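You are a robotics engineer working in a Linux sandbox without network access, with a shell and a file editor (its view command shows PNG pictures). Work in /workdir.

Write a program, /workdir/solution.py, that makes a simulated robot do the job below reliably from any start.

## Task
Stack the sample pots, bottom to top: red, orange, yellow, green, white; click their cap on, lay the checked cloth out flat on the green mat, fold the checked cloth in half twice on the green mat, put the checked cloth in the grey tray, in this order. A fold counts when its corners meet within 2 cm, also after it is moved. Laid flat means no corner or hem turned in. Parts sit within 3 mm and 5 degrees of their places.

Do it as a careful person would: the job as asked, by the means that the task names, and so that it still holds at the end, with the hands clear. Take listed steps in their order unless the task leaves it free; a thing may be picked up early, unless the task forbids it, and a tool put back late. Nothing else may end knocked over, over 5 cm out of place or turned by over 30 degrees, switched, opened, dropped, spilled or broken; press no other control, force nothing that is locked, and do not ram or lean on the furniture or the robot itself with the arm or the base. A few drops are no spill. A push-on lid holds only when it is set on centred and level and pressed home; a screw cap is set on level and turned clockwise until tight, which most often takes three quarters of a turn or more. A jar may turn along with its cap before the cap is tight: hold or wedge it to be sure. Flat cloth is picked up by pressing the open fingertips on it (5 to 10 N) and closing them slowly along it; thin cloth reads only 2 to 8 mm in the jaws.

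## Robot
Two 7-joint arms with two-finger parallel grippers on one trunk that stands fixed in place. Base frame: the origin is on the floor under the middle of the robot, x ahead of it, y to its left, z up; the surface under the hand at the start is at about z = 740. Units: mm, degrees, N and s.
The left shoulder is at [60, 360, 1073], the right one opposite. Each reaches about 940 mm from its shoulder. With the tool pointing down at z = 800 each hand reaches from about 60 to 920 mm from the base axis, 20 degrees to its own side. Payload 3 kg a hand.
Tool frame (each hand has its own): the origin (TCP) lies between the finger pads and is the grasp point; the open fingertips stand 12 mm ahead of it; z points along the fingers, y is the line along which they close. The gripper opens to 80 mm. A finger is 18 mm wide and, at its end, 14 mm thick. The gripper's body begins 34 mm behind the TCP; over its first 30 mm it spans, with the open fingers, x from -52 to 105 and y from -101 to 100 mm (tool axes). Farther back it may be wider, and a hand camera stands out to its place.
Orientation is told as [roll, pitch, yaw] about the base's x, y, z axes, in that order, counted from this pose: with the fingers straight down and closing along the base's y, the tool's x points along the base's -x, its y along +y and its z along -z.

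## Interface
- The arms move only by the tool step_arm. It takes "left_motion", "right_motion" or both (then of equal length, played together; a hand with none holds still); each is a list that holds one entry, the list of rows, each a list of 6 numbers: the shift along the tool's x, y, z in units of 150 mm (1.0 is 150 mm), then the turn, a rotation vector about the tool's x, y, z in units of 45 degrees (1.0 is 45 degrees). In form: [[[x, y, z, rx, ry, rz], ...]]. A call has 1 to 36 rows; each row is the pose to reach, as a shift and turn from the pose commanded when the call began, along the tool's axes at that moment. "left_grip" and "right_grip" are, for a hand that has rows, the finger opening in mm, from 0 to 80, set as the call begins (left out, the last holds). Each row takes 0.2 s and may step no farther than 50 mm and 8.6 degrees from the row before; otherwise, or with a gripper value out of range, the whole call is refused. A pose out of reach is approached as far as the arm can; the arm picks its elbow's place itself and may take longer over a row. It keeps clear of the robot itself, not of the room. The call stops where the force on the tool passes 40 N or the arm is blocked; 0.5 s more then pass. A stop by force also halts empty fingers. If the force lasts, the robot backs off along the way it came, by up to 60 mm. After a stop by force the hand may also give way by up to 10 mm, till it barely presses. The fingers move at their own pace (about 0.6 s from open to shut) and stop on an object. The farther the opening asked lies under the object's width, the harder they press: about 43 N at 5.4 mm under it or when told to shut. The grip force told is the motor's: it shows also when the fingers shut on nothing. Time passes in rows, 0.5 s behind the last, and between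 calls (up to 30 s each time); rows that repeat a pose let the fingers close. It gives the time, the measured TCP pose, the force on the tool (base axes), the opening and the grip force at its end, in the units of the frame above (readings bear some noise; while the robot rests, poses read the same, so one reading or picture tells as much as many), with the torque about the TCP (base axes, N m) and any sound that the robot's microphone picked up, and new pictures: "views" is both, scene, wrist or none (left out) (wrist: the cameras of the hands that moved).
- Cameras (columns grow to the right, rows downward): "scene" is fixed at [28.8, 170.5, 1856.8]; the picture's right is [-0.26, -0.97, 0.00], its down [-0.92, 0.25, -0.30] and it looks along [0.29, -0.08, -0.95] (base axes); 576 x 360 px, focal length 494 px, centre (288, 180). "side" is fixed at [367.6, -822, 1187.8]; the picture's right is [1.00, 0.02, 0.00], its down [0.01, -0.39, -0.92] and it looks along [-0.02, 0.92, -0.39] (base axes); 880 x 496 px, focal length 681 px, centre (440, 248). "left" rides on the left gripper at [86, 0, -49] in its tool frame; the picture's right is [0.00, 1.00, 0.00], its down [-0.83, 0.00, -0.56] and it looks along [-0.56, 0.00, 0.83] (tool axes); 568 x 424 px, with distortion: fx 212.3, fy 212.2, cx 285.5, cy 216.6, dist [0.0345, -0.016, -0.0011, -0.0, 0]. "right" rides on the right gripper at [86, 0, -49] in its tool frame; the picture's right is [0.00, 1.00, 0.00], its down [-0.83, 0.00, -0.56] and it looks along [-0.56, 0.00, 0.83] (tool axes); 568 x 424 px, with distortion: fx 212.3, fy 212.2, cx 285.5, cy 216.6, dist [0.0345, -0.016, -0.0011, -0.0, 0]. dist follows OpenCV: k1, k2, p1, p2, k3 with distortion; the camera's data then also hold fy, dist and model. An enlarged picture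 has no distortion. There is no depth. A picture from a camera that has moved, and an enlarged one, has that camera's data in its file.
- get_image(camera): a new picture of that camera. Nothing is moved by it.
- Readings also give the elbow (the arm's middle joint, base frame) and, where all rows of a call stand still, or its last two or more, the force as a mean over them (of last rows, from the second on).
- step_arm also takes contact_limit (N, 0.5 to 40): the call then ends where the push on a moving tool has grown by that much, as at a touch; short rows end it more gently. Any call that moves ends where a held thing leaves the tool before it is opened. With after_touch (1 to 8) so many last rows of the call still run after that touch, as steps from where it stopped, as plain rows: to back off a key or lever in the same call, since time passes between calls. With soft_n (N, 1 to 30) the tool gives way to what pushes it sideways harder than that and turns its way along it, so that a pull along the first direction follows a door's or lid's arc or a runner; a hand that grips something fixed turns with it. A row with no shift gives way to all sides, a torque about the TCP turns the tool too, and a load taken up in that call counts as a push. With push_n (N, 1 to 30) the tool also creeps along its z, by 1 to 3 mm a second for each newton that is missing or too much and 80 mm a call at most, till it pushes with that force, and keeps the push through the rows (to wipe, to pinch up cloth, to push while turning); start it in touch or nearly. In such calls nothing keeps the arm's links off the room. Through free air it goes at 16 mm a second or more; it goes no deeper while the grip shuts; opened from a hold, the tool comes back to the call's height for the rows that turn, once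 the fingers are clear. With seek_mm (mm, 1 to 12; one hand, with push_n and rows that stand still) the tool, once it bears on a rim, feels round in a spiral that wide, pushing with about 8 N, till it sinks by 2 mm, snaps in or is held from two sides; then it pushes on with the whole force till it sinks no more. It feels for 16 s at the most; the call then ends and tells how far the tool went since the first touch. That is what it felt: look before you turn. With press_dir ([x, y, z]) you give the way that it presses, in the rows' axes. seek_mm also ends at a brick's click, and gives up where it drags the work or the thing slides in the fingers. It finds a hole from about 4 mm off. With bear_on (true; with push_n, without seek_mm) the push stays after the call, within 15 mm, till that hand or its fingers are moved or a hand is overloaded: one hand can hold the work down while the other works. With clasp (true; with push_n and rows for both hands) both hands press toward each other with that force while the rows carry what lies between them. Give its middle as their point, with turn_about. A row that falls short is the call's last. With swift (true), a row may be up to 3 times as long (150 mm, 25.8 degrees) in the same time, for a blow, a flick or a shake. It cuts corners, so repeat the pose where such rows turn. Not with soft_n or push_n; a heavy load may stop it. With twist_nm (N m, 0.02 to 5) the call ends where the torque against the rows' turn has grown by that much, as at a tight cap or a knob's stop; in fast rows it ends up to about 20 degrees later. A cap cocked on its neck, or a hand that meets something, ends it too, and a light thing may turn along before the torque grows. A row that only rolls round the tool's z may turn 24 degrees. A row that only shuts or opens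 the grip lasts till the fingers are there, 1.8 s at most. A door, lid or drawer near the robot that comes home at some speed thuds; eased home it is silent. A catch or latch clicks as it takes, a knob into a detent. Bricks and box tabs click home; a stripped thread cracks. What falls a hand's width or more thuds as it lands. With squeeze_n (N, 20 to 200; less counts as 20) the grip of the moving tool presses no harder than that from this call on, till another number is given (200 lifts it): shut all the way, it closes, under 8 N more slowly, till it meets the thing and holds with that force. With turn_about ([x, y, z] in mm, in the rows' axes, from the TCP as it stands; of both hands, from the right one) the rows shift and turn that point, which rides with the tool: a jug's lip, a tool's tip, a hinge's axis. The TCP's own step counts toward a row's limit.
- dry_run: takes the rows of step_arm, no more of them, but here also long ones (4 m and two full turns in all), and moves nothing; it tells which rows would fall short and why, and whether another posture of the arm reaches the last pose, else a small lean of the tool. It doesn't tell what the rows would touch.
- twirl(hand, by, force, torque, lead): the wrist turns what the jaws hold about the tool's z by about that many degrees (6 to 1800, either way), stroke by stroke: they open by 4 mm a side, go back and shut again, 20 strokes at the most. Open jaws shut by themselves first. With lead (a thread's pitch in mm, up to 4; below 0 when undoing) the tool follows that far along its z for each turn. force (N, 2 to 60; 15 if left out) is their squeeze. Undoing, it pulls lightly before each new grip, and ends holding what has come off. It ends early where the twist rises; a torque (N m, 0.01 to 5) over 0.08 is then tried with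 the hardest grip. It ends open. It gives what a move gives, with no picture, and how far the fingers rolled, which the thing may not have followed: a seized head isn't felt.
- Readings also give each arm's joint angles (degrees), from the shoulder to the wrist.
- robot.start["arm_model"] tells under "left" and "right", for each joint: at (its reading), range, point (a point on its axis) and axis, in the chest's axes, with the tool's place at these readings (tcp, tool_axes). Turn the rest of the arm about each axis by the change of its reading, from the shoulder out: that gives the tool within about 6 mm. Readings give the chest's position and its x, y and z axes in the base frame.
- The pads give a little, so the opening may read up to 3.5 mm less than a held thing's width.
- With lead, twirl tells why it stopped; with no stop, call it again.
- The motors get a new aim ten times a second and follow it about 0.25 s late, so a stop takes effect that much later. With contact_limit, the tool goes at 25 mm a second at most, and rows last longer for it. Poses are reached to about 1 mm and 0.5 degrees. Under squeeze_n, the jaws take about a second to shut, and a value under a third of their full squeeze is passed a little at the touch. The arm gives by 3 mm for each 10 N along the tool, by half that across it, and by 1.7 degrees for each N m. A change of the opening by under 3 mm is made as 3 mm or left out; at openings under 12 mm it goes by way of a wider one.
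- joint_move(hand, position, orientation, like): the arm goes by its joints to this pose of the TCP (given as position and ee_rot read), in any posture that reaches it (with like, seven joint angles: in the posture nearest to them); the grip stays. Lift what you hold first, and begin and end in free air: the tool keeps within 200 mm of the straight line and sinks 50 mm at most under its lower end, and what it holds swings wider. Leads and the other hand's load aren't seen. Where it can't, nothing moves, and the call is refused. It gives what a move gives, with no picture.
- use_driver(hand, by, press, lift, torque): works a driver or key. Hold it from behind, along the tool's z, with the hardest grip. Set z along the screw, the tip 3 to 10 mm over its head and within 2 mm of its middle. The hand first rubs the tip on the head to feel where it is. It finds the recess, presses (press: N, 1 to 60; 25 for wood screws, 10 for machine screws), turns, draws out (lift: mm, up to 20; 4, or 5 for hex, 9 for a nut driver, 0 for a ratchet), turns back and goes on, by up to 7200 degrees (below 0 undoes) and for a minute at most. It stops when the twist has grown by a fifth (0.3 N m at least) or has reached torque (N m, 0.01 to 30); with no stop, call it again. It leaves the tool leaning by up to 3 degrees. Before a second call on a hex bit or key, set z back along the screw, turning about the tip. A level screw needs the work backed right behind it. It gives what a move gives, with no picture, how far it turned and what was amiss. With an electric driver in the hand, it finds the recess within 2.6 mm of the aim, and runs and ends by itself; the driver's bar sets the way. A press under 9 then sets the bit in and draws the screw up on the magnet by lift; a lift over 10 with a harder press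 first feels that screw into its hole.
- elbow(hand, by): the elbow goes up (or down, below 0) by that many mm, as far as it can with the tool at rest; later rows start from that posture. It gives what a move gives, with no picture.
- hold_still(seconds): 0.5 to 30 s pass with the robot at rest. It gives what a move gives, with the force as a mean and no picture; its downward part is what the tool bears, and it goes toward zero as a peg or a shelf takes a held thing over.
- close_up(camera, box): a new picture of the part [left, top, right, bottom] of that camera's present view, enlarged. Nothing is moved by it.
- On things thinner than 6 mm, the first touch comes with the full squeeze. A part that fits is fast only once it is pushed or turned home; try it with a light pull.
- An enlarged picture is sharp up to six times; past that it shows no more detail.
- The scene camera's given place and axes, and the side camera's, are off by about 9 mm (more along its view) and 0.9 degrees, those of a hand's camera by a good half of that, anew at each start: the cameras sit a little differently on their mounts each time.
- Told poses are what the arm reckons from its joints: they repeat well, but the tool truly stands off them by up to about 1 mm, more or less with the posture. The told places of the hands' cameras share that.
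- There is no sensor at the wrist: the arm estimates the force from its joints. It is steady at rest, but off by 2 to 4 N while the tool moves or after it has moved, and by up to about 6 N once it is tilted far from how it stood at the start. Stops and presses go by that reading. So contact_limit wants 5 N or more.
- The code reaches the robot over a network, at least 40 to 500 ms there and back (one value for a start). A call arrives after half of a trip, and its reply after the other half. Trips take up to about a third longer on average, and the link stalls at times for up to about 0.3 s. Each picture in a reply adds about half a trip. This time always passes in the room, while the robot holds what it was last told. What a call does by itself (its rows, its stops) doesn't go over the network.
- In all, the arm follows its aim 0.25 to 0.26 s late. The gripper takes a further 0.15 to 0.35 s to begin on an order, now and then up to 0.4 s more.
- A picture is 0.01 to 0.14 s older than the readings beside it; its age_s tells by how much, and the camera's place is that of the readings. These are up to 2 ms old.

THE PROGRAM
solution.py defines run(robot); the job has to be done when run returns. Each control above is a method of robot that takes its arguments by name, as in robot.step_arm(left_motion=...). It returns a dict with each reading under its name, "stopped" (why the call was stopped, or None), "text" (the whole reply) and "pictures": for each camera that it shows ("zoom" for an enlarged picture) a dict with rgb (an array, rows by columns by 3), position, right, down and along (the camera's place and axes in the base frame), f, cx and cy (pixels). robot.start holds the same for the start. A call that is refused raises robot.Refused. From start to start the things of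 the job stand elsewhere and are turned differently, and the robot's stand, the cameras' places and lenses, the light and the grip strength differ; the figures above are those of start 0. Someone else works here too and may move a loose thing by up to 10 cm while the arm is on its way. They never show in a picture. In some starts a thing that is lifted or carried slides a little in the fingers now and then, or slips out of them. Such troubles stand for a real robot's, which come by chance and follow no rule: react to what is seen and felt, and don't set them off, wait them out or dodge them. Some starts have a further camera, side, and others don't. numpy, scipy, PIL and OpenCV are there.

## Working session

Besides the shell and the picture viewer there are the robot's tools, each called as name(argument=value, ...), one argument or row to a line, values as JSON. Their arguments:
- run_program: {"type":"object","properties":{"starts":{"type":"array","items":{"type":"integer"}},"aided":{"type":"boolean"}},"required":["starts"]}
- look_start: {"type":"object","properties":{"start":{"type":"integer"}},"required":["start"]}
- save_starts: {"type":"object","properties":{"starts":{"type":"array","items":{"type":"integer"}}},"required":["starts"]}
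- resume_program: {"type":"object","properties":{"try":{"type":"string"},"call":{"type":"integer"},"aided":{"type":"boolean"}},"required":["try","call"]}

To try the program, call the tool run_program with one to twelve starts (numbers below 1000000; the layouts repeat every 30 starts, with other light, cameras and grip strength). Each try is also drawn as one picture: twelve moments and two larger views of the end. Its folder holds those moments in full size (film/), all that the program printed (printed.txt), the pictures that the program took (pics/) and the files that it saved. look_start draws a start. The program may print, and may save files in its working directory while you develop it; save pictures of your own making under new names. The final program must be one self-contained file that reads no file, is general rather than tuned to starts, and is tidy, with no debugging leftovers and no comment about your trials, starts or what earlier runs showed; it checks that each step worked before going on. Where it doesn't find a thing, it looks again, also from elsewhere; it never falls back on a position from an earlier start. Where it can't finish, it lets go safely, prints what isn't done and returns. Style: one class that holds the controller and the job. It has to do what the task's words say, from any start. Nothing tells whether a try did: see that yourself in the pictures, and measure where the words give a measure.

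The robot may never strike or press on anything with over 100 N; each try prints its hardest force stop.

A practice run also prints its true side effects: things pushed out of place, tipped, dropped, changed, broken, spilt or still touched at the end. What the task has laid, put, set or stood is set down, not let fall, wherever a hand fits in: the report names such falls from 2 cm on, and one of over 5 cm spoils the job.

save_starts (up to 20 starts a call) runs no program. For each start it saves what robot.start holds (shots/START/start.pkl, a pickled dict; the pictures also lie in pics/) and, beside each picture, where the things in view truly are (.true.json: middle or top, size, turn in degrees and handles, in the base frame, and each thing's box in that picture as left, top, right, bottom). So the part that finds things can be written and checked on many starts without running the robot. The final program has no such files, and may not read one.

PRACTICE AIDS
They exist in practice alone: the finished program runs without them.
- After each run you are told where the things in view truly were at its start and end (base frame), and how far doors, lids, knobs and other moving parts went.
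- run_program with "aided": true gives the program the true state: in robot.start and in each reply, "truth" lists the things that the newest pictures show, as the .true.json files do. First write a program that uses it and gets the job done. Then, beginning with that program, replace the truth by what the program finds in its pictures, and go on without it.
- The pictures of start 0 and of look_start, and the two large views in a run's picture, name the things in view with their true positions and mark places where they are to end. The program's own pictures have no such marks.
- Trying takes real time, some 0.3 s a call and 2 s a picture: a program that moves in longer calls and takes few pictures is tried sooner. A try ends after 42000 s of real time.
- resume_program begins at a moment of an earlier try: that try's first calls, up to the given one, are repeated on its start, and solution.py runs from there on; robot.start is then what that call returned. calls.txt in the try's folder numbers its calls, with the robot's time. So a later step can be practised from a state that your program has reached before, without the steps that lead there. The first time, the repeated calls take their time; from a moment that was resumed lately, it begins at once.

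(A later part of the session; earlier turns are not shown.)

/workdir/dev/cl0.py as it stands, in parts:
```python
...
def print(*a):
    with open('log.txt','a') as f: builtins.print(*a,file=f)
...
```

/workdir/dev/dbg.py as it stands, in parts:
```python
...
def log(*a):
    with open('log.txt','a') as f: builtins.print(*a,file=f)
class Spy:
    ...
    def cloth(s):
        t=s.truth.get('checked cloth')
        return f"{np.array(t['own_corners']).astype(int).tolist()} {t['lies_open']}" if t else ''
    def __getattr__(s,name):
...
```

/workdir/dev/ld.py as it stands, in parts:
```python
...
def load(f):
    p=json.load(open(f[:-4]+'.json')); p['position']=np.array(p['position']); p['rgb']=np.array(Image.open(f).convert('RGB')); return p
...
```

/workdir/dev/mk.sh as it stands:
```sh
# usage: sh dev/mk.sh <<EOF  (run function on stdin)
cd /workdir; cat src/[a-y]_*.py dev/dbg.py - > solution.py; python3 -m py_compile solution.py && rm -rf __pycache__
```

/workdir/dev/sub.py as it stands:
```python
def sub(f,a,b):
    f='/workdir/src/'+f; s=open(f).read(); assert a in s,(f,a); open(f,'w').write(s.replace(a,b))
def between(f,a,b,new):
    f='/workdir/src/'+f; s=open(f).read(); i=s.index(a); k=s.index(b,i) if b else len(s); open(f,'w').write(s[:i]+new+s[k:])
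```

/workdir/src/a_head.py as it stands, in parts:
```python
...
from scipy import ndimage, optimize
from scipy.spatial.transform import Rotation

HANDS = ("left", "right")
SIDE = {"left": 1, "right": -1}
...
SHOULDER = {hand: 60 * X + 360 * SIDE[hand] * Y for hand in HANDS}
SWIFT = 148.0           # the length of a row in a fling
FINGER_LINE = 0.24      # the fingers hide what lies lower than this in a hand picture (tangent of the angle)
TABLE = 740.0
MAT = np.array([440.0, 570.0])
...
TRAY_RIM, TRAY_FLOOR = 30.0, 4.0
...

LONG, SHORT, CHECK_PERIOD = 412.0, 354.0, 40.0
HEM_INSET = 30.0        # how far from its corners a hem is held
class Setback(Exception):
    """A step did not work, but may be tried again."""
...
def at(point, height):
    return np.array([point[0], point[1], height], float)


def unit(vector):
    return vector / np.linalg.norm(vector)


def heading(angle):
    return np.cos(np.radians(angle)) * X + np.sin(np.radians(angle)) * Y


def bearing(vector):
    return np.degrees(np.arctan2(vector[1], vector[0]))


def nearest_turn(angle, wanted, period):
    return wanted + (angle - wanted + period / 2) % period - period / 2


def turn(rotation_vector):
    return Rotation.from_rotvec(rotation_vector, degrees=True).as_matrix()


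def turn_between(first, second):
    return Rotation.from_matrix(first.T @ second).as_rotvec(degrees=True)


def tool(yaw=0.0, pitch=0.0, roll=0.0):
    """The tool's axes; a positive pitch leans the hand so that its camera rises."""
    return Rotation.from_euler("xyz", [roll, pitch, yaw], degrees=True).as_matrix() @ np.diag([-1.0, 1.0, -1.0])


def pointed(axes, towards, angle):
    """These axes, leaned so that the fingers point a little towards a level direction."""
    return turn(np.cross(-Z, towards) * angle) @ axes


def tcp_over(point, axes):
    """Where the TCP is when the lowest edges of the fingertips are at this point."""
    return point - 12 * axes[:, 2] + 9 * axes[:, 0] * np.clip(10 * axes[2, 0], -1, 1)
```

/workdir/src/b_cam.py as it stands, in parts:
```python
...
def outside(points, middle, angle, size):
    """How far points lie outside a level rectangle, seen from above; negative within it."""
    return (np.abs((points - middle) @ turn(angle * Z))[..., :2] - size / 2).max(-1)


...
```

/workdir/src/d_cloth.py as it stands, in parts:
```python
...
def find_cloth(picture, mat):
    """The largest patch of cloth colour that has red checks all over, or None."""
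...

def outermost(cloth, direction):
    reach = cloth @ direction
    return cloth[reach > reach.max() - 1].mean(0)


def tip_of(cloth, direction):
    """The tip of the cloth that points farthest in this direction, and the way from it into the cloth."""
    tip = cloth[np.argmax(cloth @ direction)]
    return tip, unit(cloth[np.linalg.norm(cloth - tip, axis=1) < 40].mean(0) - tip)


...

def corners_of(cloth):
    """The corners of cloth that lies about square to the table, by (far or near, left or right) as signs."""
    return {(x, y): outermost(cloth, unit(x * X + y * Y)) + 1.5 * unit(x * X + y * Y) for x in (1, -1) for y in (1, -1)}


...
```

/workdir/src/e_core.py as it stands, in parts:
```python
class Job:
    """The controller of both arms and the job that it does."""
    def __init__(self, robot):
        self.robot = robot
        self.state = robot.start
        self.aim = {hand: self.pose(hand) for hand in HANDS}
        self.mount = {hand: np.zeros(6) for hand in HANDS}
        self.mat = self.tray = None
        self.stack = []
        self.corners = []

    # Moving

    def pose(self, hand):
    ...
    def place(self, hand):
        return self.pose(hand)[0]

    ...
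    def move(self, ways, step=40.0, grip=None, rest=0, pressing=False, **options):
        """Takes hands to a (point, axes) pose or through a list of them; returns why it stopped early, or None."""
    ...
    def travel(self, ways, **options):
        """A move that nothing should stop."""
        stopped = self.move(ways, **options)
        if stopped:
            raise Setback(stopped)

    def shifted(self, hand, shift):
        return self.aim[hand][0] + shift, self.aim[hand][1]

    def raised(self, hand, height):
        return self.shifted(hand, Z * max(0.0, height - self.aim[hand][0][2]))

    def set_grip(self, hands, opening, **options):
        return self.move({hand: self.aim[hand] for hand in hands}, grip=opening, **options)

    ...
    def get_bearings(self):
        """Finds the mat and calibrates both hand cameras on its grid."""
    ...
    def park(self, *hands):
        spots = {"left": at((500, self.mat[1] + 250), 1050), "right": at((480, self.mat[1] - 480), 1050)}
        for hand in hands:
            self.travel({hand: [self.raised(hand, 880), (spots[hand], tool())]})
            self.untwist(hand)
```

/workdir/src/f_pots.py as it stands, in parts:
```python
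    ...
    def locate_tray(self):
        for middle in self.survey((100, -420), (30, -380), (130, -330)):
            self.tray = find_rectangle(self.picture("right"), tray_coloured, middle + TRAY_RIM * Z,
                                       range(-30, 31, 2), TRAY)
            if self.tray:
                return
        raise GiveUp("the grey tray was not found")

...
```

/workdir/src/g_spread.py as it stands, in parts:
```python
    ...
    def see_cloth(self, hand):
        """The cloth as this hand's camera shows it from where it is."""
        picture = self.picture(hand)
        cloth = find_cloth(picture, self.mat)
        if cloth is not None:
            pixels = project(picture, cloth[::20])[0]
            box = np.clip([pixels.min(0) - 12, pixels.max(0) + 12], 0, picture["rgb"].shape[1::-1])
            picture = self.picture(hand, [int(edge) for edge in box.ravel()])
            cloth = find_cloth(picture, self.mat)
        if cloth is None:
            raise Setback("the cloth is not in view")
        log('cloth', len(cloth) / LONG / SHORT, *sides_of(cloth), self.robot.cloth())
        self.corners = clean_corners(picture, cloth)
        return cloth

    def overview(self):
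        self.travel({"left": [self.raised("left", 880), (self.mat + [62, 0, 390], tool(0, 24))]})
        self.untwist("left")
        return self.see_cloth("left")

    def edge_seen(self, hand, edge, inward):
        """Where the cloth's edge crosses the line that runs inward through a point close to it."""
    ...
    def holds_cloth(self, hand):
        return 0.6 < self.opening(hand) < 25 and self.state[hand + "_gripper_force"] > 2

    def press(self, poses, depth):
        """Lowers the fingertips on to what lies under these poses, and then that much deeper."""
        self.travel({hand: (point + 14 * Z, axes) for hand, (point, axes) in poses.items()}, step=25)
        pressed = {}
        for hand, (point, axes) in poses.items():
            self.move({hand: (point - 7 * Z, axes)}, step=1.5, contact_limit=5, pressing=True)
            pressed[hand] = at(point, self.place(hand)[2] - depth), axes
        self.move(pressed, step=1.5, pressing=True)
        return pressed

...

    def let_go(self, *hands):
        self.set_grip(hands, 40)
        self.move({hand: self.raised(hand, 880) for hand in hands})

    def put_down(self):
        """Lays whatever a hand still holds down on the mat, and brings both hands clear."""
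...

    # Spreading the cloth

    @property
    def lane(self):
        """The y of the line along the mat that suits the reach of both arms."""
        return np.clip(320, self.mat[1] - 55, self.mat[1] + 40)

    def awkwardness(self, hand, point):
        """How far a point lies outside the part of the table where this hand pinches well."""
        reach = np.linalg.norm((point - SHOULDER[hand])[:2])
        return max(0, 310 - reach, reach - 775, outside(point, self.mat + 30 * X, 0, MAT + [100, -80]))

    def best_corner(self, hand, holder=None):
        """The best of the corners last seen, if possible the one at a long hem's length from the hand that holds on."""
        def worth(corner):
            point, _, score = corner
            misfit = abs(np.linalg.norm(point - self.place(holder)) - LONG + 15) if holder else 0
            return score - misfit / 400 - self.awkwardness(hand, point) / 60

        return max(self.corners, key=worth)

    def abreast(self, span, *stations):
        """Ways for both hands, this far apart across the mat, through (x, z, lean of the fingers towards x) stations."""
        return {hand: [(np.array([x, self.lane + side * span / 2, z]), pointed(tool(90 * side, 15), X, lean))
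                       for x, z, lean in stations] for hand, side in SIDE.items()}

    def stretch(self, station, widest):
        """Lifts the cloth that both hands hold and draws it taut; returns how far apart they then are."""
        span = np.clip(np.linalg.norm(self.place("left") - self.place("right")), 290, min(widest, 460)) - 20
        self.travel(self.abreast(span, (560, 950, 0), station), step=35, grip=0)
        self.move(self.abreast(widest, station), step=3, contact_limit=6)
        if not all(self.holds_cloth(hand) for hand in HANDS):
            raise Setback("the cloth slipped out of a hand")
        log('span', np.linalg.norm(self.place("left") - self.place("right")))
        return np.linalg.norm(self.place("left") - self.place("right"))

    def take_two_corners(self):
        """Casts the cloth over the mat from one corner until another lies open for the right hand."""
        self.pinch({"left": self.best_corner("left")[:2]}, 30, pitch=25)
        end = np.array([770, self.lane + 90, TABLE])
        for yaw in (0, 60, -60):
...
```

View /workdir/pics/m.png

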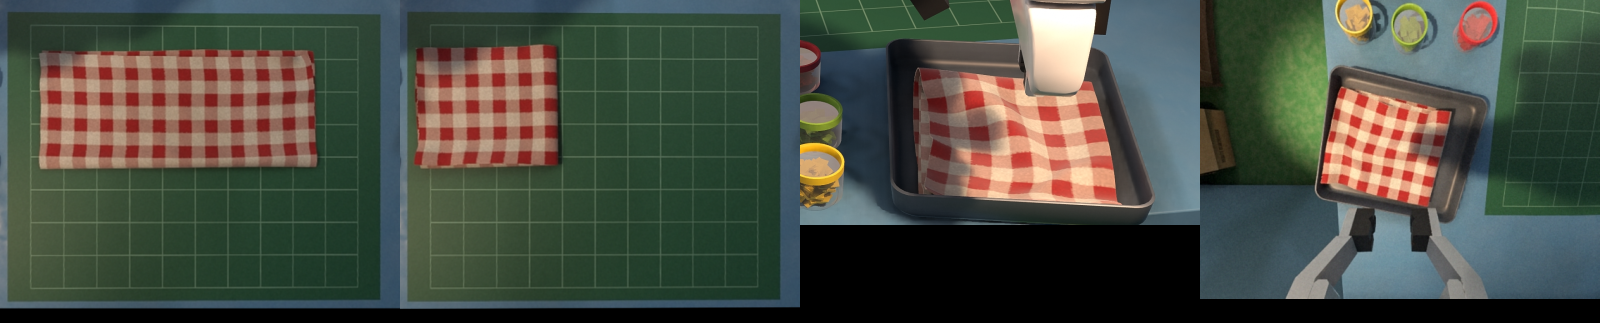

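```bash
cd /workdir; python3 - <<'E'
exec(open('dev/sub.py').read())
sub('a_head.py','from scipy.spatial.transform','from scipy.spatial import cKDTree\nfrom scipy.spatial.transform')
sub('a_head.py','SWIFT = 148.0 ','WRIST = 207.0           # how far the wrist is behind the TCP\nSWIFT = 148.0 ')
sub('a_head.py','def heading(angle):','def apart(first, second):\n    """The distance between points, seen from above."""\n    return np.linalg.norm((first - second)[..., :2], axis=-1)\n\n\ndef heading(angle):')
sub('a_head.py','LONG, SHORT, CHECK_PERIOD = 412.0, 354.0, 40.0','LONG, SHORT, CHECK_PERIOD = 412.0, 352.0, 40.0')
between('d_cloth.py','def outermost','def tip_of','')
between('d_cloth.py','def corners_of',None,'''def hem_line(cloth, outward):
    """The straight line along the cloth's outermost stretches on this side, as a normal and its product with them."""
    along = np.cross(Z, outward)
    slots = np.round(cloth @ along / 10).astype(int)
    labels = np.unique(slots)
    labels = labels[len(labels) // 10:len(labels) - len(labels) // 10]
    places, reaches = 10.0 * labels, ndimage.maximum(cloth @ outward, slots - slots.min(), labels - slots.min())
    weights = np.ones(len(places))
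    for _ in range(6):
        slope, offset = np.polyfit(places, reaches, 1, w=weights)
        weights = 1 / (1 + np.maximum(slope * places + offset - reaches, 0))
    return (outward - slope * along)[:2], offset


def corners_of(cloth):
    """Where the sides of cloth that lies about square to the table meet, by the signs of x and y from its middle."""
    angle = nearest_turn(cv2.minAreaRect(cloth[:, :2].astype(np.float32))[2], 0, 90)
    ends = {x: hem_line(cloth, x * heading(angle)) for x in (1, -1)}
    sides = {y: hem_line(cloth, y * heading(angle + 90)) for y in (1, -1)}
    return {(x, y): at(np.linalg.lstsq(*zip(ends[x], sides[y]), rcond=None)[0], TABLE) for x in ends for y in sides}


def sides_of(cloth):
    """The lengths of the far and the near side, and those of the left and the right side."""
    corners = corners_of(cloth)
    return np.array([[apart(corners[x, 1], corners[x, -1]) for x in (1, -1)],
                     [apart(corners[1, y], corners[-1, y]) for y in (1, -1)]])


def dents_of(cloth):
    """Where a corner or hem falls short of the cloth's straight outline, as (depth, point, outward), deepest first."""
    corners = corners_of(cloth)
    rim = [(corner, unit(x * X + y * Y)) for (x, y), corner in corners.items()]
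    for sign in (1, -1):
        rim += [(point, sign * X) for point in np.linspace(corners[sign, -1], corners[sign, 1], 28)[2:-2]]
        rim += [(point, sign * Y) for point in np.linspace(corners[-1, sign], corners[1, sign], 24)[2:-2]]
    depths = cKDTree(cloth[:, :2]).query([point[:2] for point, _ in rim])[0]
    dents = []
    for index in np.argsort(-depths):
        if all(apart(rim[index][0], point) > 45 for _, point, _ in dents):
            dents.append((depths[index], *rim[index]))
    return dents


def hem_between(left, right):
    """The (point, inward) edges at which both hands take the far hem between these corners."""
    along = unit(left - right)
    return {"left": (left - HEM_INSET * along, np.cross(Z, along)), "right": (right + HEM_INSET * along, np.cross(Z, along))}


def far_long_hem(corners):
    """The (point, inward) edges for both hands at a long hem that lies open on the cloth's far side, or None."""
    for left, right in permutations([corner for corner in corners if corner[2] > 0.45], 2):
        hem = left[0] - right[0]
        square = bearing(hem) + 90
        skews = nearest_turn(np.array([bearing(left[1]) - 45, bearing(right[1]) + 45]) - square, 0, 360)
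        if SHORT + 20 < np.linalg.norm(hem) < LONG + 15 and abs(square - 180) < 25 and np.abs(skews).max() < 32:
            return {hand: (corner[0] + HEM_INSET * heading(square + skew + 90 * SIDE[hand]), heading(square + skew))
                    for hand, corner, skew in zip(HANDS, (left, right), np.clip(skews, -15, 15))}
    return None


''')
sub('e_core.py','        self.corners = []\n','        self.corners = []\n        self.misses = []\n        self.flings = self.folds = 0\n')
between('g_spread.py','    def press(','    def let_go','''    def hover(self, poses, **options):
        """Brings hands over these poses, clear of the cloth."""
        self.travel({hand: [self.raised(hand, 850), (at(point, 850), axes)] for hand, (point, axes) in poses.items()},
                    **options)
        for hand, (point, axes) in poses.items():
            if apart(self.place(hand), point) > 6 or np.linalg.norm(turn_between(self.pose(hand)[1], axes)) > 6:
                raise Setback(f"the {hand} hand does not reach the cloth")

    def press(self, poses, depth):
        """Lowers the fingertips on to what lies under these poses, and then that much deeper."""
        self.travel({hand: (point + 14 * Z, axes) for hand, (point, axes) in poses.items()}, step=25)
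        pressed = {}
        for hand, (point, axes) in poses.items():
            self.move({hand: (point - 7 * Z, axes)}, step=1.5, contact_limit=5, pressing=True)
            pressed[hand] = at(point, self.place(hand)[2] - depth * max(1, apart(point, SHOULDER[hand]) / 570)), axes
        self.move(pressed, step=1.5, pressing=True)
        return pressed

    def pinch(self, edges, bite, roll=1.5, pitch=15):
        """Pinches up the cloth at (point, inward) edges, with one finger on the mat and the other a bite inside."""
        gap = 8
        for _ in range(3):
            poses = {}
            for hand, (edge, inward) in edges.items():
                axes = pointed(tool(pinch_yaw(hand, inward), pitch), inward, roll)
                poses[hand] = tcp_over(at(edge, TABLE) + inward * (bite - gap) / 2, axes), axes
            self.hover(poses, grip=bite + gap, squeeze_n=200)
            for hand, (edge, inward) in edges.items():
                poses[hand] = poses[hand][0] + self.edge_seen(hand, edge, inward) - at(edge, TABLE), poses[hand][1]
            pressed = self.press(poses, 3)
            for opening in (*np.arange(bite + gap - 5, 11, -5), 0):
                self.move(pressed, grip=opening, pressing=True)
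            for _ in range(3):
                if any(self.state[hand + "_gripper_force"] < 12 for hand in edges):
                    self.move(pressed, grip=0, rest=2, pressing=True)
            edges = {hand: edge for hand, edge in edges.items() if not self.holds_cloth(hand)}
            if not edges:
                return
            bite += 4
        raise Setback("the cloth could not be pinched up")

    def carry(self, ways, **options):
        """A move of hands that hold the cloth."""
        self.travel(ways, grip=0, **options)
        if not all(self.holds_cloth(hand) for hand in ways):
            raise Setback("the cloth slipped out of a hand")

    def stroke_off(self, hands, way):
        """Opens the jaws a little and unrolls the loop of cloth that they held with the trailing finger."""
        self.set_grip(hands, 15)
        self.move({hand: self.shifted(hand, 50 * way) for hand in hands}, step=8)

''')
between('g_spread.py','    # Spreading the cloth',None,'''    # Spreading the cloth

    def take_corner(self, hand, holder=None):
        """Pinches the best corner last seen, if possible the one at a long hem's length from the hand that holds on."""
        pitch = 25 if hand == "left" else 15

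        def worth(corner):
            point, inward, score = corner
            wrist = point - WRIST * tool(pinch_yaw(hand, inward), pitch)[:, 2]
            excesses = [0, 310 - apart(point, SHOULDER[hand]), apart(wrist, SHOULDER[hand]) - 775,
                        outside(point, self.mat + 30 * X, 0, MAT + [100, -70])]
            if holder == "left":
                excesses.append(180 + (wrist - SHOULDER[holder]) @ unit(np.cross(Z, self.place(holder) - SHOULDER[holder])))
            misfit = abs(apart(point, self.place(holder)) - LONG + 15) if holder else -0.4 * point @ heading(110)
            missed = sum(apart(point, miss) < 25 for miss in self.misses)
            return score - misfit / 400 - max(excesses) / 60 - 0.3 * missed

        point, inward, score = max(self.corners, key=worth)
        yaw = pinch_yaw(hand, inward)
        return {hand: (point, turn((np.clip(yaw, -105, 125) - yaw) * Z) @ inward)}, pitch, score

    def pinch_corner(self, edges, pitch, score):
        self.misses += [point for point, _ in edges.values()]
        self.pinch(edges, 30, pitch=pitch)
        self.misses = []

    def take_two_corners(self):
        """Casts the cloth over the mat from one corner until another lies open for the right hand."""
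        self.pinch_corner(*self.take_corner("left"))
        end = np.array([720, min(self.mat[1] + 220, 590), TABLE])
        for yaw in (20, 80, -30):
            start, *swing = [(end - back * heading(55) + height * Z, tool(yaw))
                             for back, height in ((220, 555), (320, 550), (420, 550), (520, 550), (420, 500), (0, 60))]
            self.park("right")
            self.carry({"left": [self.raised("left", 900), start]}, rest=4)
            self.carry({"left": swing}, step=SWIFT, rest=1)
            self.travel({"right": (self.mat + [10, -230, 290], tool(0, 20))})
            self.see_cloth("right")
            choice = self.take_corner("right", "left")
            if choice[2] > 0.62:
                break
        self.pinch_corner(*choice)

    def fling(self, right_axes, widest, slack):
        """Draws the cloth taut between the hands and flings it away, so that what hung lowest lies on the far side."""
        lane = np.clip(320, self.mat[1] - 55, self.mat[1] + 40)
        axes = {"left": tool(90, 15), "right": right_axes}

        def abreast(span, *stations):
            return {hand: [(np.array([x, lane + side * span / 2, TABLE + height]), pointed(axes[hand], X, lean))
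                           for x, height, lean in stations] for hand, side in SIDE.items()}

        span = np.clip(apart(*map(self.place, HANDS)), 290, min(widest, 460)) - 20
        self.carry(abreast(span, (560, 210, 0), (380, 440, 0)), step=35)
        self.move(abreast(widest, (380, 440, 0)), step=3, contact_limit=6)
        span = apart(*map(self.place, HANDS))
        log('span', span)
        top = np.interp(span, [SHORT - 10, SHORT + 10, LONG + 10, LONG + 50], [LONG, SHORT, SHORT, 290]) + 45
        if slack < 10:
            top = SHORT + 45
        self.abreast = lambda *s: abreast(span - slack, *s)
        if slack < 10 and self.variant == 'a':
            self.carry(abreast(span - slack, (610, top, 0)), rest=3)
            self.carry(abreast(span - slack, (520, top, -7), (430, top, -14), (340, top, -20), (440, top - 50, -15), (650, 40, 0)), step=SWIFT, rest=1)
            return
        self.carry(abreast(span - slack, (370, top, 0)), rest=3)
        self.carry(abreast(span - slack, (460, top, 5), (550, top, 10), (640, top, 15), (540, top - 50, 10),
                           (340 if slack > 10 else 365, 35, 0)), step=SWIFT, rest=1)

    def fling_by_corners(self):
        if self.holds_cloth("right") and self.flings < 3:
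            self.pinch_corner(*self.take_corner("left", "right"))
        else:
            self.let_go("right")
            self.park("right")
            self.take_two_corners()
            self.flings = 0
        self.fling(pointed(tool(), Y, 15), np.hypot(LONG, SHORT) - 40, 30)
        self.let_go("left")
        self.flings += 1

    def fling_by_hem(self, hem):
        self.let_go("right")
        self.pinch(hem, 30)
        self.fling(tool(-90, 15), LONG - 2 * HEM_INSET + 24, 4)
        if self.variant == 'a':
            self.carry(self.abreast((685, 35, 5), (668, 23, 10)), step=10)
            self.set_grip(HANDS, 30)
            self.move({hand: self.shifted(hand, 40 * X) for hand in HANDS}, step=8)
        else:
            self.carry({hand: self.shifted(hand, -17 * X - 16 * Z) for hand in HANDS}, step=10)
            self.stroke_off(HANDS, -X)
        self.park("right")

    def smooth(self, point, outward):
        """Strokes a corner or hem outward with the shut fingertips and presses its crease flat."""
        hand = min(HANDS, key=lambda hand: abs(apart(point, SHOULDER[hand]) - 520))
        axes = tool(pinch_yaw(hand, outward), 8 if apart(point, SHOULDER[hand]) > 420 else 15)
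        start, end, crease = (tcp_over(point + reach * outward, axes) for reach in (-60, 25, -14))
        self.hover({hand: (start, axes)}, grip=0)
        self.travel({hand: (start + 14 * Z, axes)}, step=25)
        self.travel({hand: [(start + 4.5 * Z, axes), (end + 4.5 * Z, axes), (end + 14 * Z, axes)]}, step=8)
        self.move(self.press({hand: (crease, axes)}, 3), rest=8, pressing=True)
        self.park(hand)

''')
sub('a_head.py','def tcp_over','''def pinch_yaw(hand, direction):
    """The yaw, within this hand's easy range, at which its jaws close along a level direction."""
    return nearest_turn(bearing(direction) + 90, 40 if hand == "left" else -30, 180)


def tcp_over''')
E
cat > src/h_fold.py <<'E'
    # Folding and putting away

    def turn_over(self, goals, height, inward):
        """Carries the held hem in an arch to the goals on the opposite edge, and lays it down there."""
        def over(goal, hand):
            axes = self.aim[hand][1]
            return tcp_over(at(goal, TABLE + height) - self.short * inward, axes), axes

        ways = {}
        for hand, goal in goals.items():
            start, (end, axes) = self.place(hand), over(goal, hand)
            peak = (start + end) / 2 + 0.43 * apart(start, end) * Z
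            ways[hand] = [(point, axes) for point in (start + 20 * inward + 40 * Z, peak, end - 50 * inward + 50 * Z)]
        self.carry(ways, step=22)
        log('near', self.robot.cloth())
        self.carry({hand: over(self.edge_seen(hand, goal, -inward), hand) for hand, goal in goals.items()}, step=12)
        self.stroke_off(goals, inward)

    def fold_lengthwise(self, cloth):
        corners = corners_of(cloth)
        hem = hem_between(corners[1, 1], corners[1, -1])
        goals = hem_between(corners[-1, 1], corners[-1, -1])
        self.pinch(hem, 30)
        self.short = 24
        self.turn_over({hand: goal for hand, (goal, _) in goals.items()}, 5, goals["left"][1])
        self.park("right")

    def drag(self, cloth, goal):
        """Draws the folded cloth over the mat under the fingertips until its middle is at the goal."""
        corners = corners_of(cloth)
        middle = cloth.mean(0)
        along = unit(corners[1, 1] - corners[1, -1])
        spin = turn((90 - bearing(along)) * Z)
        spots = {hand: at(middle + 100 * side * along + 40 * np.cross(along, Z), TABLE) for hand, side in SIDE.items()}
        poses = {hand: (tcp_over(spots[hand], tool(90 * side, 15)), tool(90 * side, 15)) for hand, side in SIDE.items()}
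        if self.one:
            poses = {"left": (tcp_over(at(middle + 40 * np.cross(along, Z), TABLE), tool(0, 8)), spin.T @ tool(0, 8))}
        self.hover(poses, grip=70 if self.one else 30)
        pressed = self.press(poses, 0.7)
        self.travel({hand: (at(goal, middle[2]) + spin @ (point - middle), spin @ axes)
                     for hand, (point, axes) in pressed.items()}, step=10, pressing=True)
        self.park("right")

    def fold_across(self, cloth):
        corners = corners_of(cloth)
        edge, goal = (corners[-1, y] + 75 * unit(corners[1, y] - corners[-1, y]) for y in (1, -1))
        inward = unit(goal - edge)
        self.pinch({"left": (edge, inward)}, 34, roll=2.5, pitch=0)
        self.short = 26
        self.turn_over({"left": goal}, 10, inward)

    def put_in_tray(self, cloth):
        self.park("left")
        self.locate_tray()
        middle, angle, _ = self.tray
        corners = corners_of(cloth)
        edge, fold = ((corners[1, y] + corners[-1, y]) / 2 for y in (-1, 1))
        self.pinch({"right": (edge, unit(fold - edge))}, 42, roll=3.2, pitch=0)
        end, back = at(middle + 82 * heading(angle - 90), TABLE + TRAY_FLOOR + 20), heading(angle + 90)
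        self.carry({"right": [self.shifted("right", 15 * Y + 50 * Z), self.shifted("right", 95 * Z)]}, step=15)
        self.carry({"right": [(end + 125 * back + 86 * Z, tool(angle)), (end + 45 * back + 50 * Z, tool(angle))]}, step=20)
        self.carry({"right": (end, tool(angle))}, step=10)
        self.set_grip(["right"], 22)
        self.move({"right": self.raised("right", 880)}, step=15)

E
python3 - <<'E'
s=open('/workdir/dev/dbg.py').read()
s=s.replace('''return f"{np.array(t['own_corners']).astype(int).tolist()} {t['lies_open']}" if t else \'\'''','''
        if not t: return ''
        c=np.array(t['own_corners']); d=sorted(int(np.linalg.norm(c[i]-c[k])) for i in range(4) for k in range(i))
        return f"{c.astype(int).tolist()} {t['lies_open']} top{t['top_z']:.0f} d{d}"'''.lstrip())
open('/workdir/dev/dbg.py','w').write(s)
E
python3 - <<'E'
exec(open('/workdir/dev/ld.py').read())
for f in sorted(glob.glob('/workdir/runs/03[12]_*/*see_cloth.pkl')):
    p,T,mat,pose=pickle.load(open(f,'rb'))
    if 'dist' in p and np.any(p['dist']): continue
    cl=find_cloth(p,mat); t=time.time(); c=corners_of(cl); d=dents_of(cl); t=time.time()-t
    if len(cl)>.9*LONG*SHORT: print(f[14:-14],round(len(cl)/LONG/SHORT,3),T['checked cloth']['lies_open'],sides_of(cl).ravel().round(),[(int(a),b[:2].astype(int).tolist()) for a,b,_ in d[:4]],round(t,2))
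E
```

```text
031_start3/114 1.011 0.99 [413. 418. 352. 359.] [(15, [311, 12]), (5, [326, 430]), (5, [678, 385]), (5, [312, 59])] 0.09
031_start8/077 0.963 0.93 [353. 362. 412. 398.] [(33, [681, 539]), (26, [627, 535]), (13, [712, 188]), (13, [270, 511])] 0.08
032_start0/129 0.986 0.95 [408. 420. 346. 351.] [(14, [334, 530]), (7, [335, 110]), (6, [682, 395]), (5, [683, 350])] 0.08
032_start9/214 0.935 0.89 [418. 443. 339. 331.] [(32, [313, 89]), (22, [457, 97]), (15, [514, 100]), (14, [316, 171])] 0.08
```

```bash
cd /workdir; sed -i 's/40 if hand == "left" else -30, 180/50 if hand == "left" else -45, 180/' src/a_head.py
python3 - <<'E'
exec(open('/workdir/dev/sub.py').read())
sub('g_spread.py',"log('cloth', len(cloth) / LONG / SHORT, *sides_of(cloth), self.robot.cloth())","log('cloth', round(len(cloth) / LONG / SHORT, 3), sides_of(cloth).ravel().astype(int), [int(d[0]) for d in dents_of(cloth)[:3]], self.robot.cloth())")
E
sh dev/mk.sh <<'E'
def run(robot):
    j=Job(Spy(robot)); k=int(robot.start['left_position'][0]*10)+int(robot.start['right_position'][1]*10)
    j.variant='ab'[k%2]; j.one=k//2%2; j.get_bearings(); lays=0; smoothed=0
    def near(c): return np.abs(sides_of(c)-[[LONG],[SHORT]]).max()<22 and len(c)>.93*LONG*SHORT
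    for _ in range(12):
        try:
            cloth=j.overview(); hem=far_long_hem(j.corners)
            if near(cloth) and not j.holds_cloth('right'):
                d=[x for x in dents_of(cloth)[:2] if 7<x[0]<30]
                if d and not smoothed:
                    smoothed=1; log('FLAT smooth',len(d))
                    for x in d: j.park('left'); j.smooth(*x[1:])
                    continue
                if lays>=2 or j.robot.t>600: break
                c=corners_of(cloth); hem=hem_between(c[1,1],c[1,-1])
            if j.robot.t>750: log('END time'); return
            if hem:
                j.variant='a' if j.variant=='b' else 'b'; log('FLAT lay',j.variant); j.fling_by_hem(hem); lays+=1; smoothed=0
            else: j.fling_by_corners()
        except Setback as e: log('SETBACK',e); j.put_down()
    else: return
    try:
        log('FOLD1'); j.fold_lengthwise(cloth); cloth=j.overview()
        log('FOLD drag',j.one); j.drag(cloth,j.mat+[75,-30,0]); cloth=j.overview()
        log('FOLD2'); j.fold_across(cloth); cloth=j.overview()
        log('FOLD tray'); j.put_in_tray(cloth); j.locate_tray(); log('END',j.robot.cloth(),j.tray)
    except Setback as e: log('SETBACK',e)
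E
```

```text
(no output)
```

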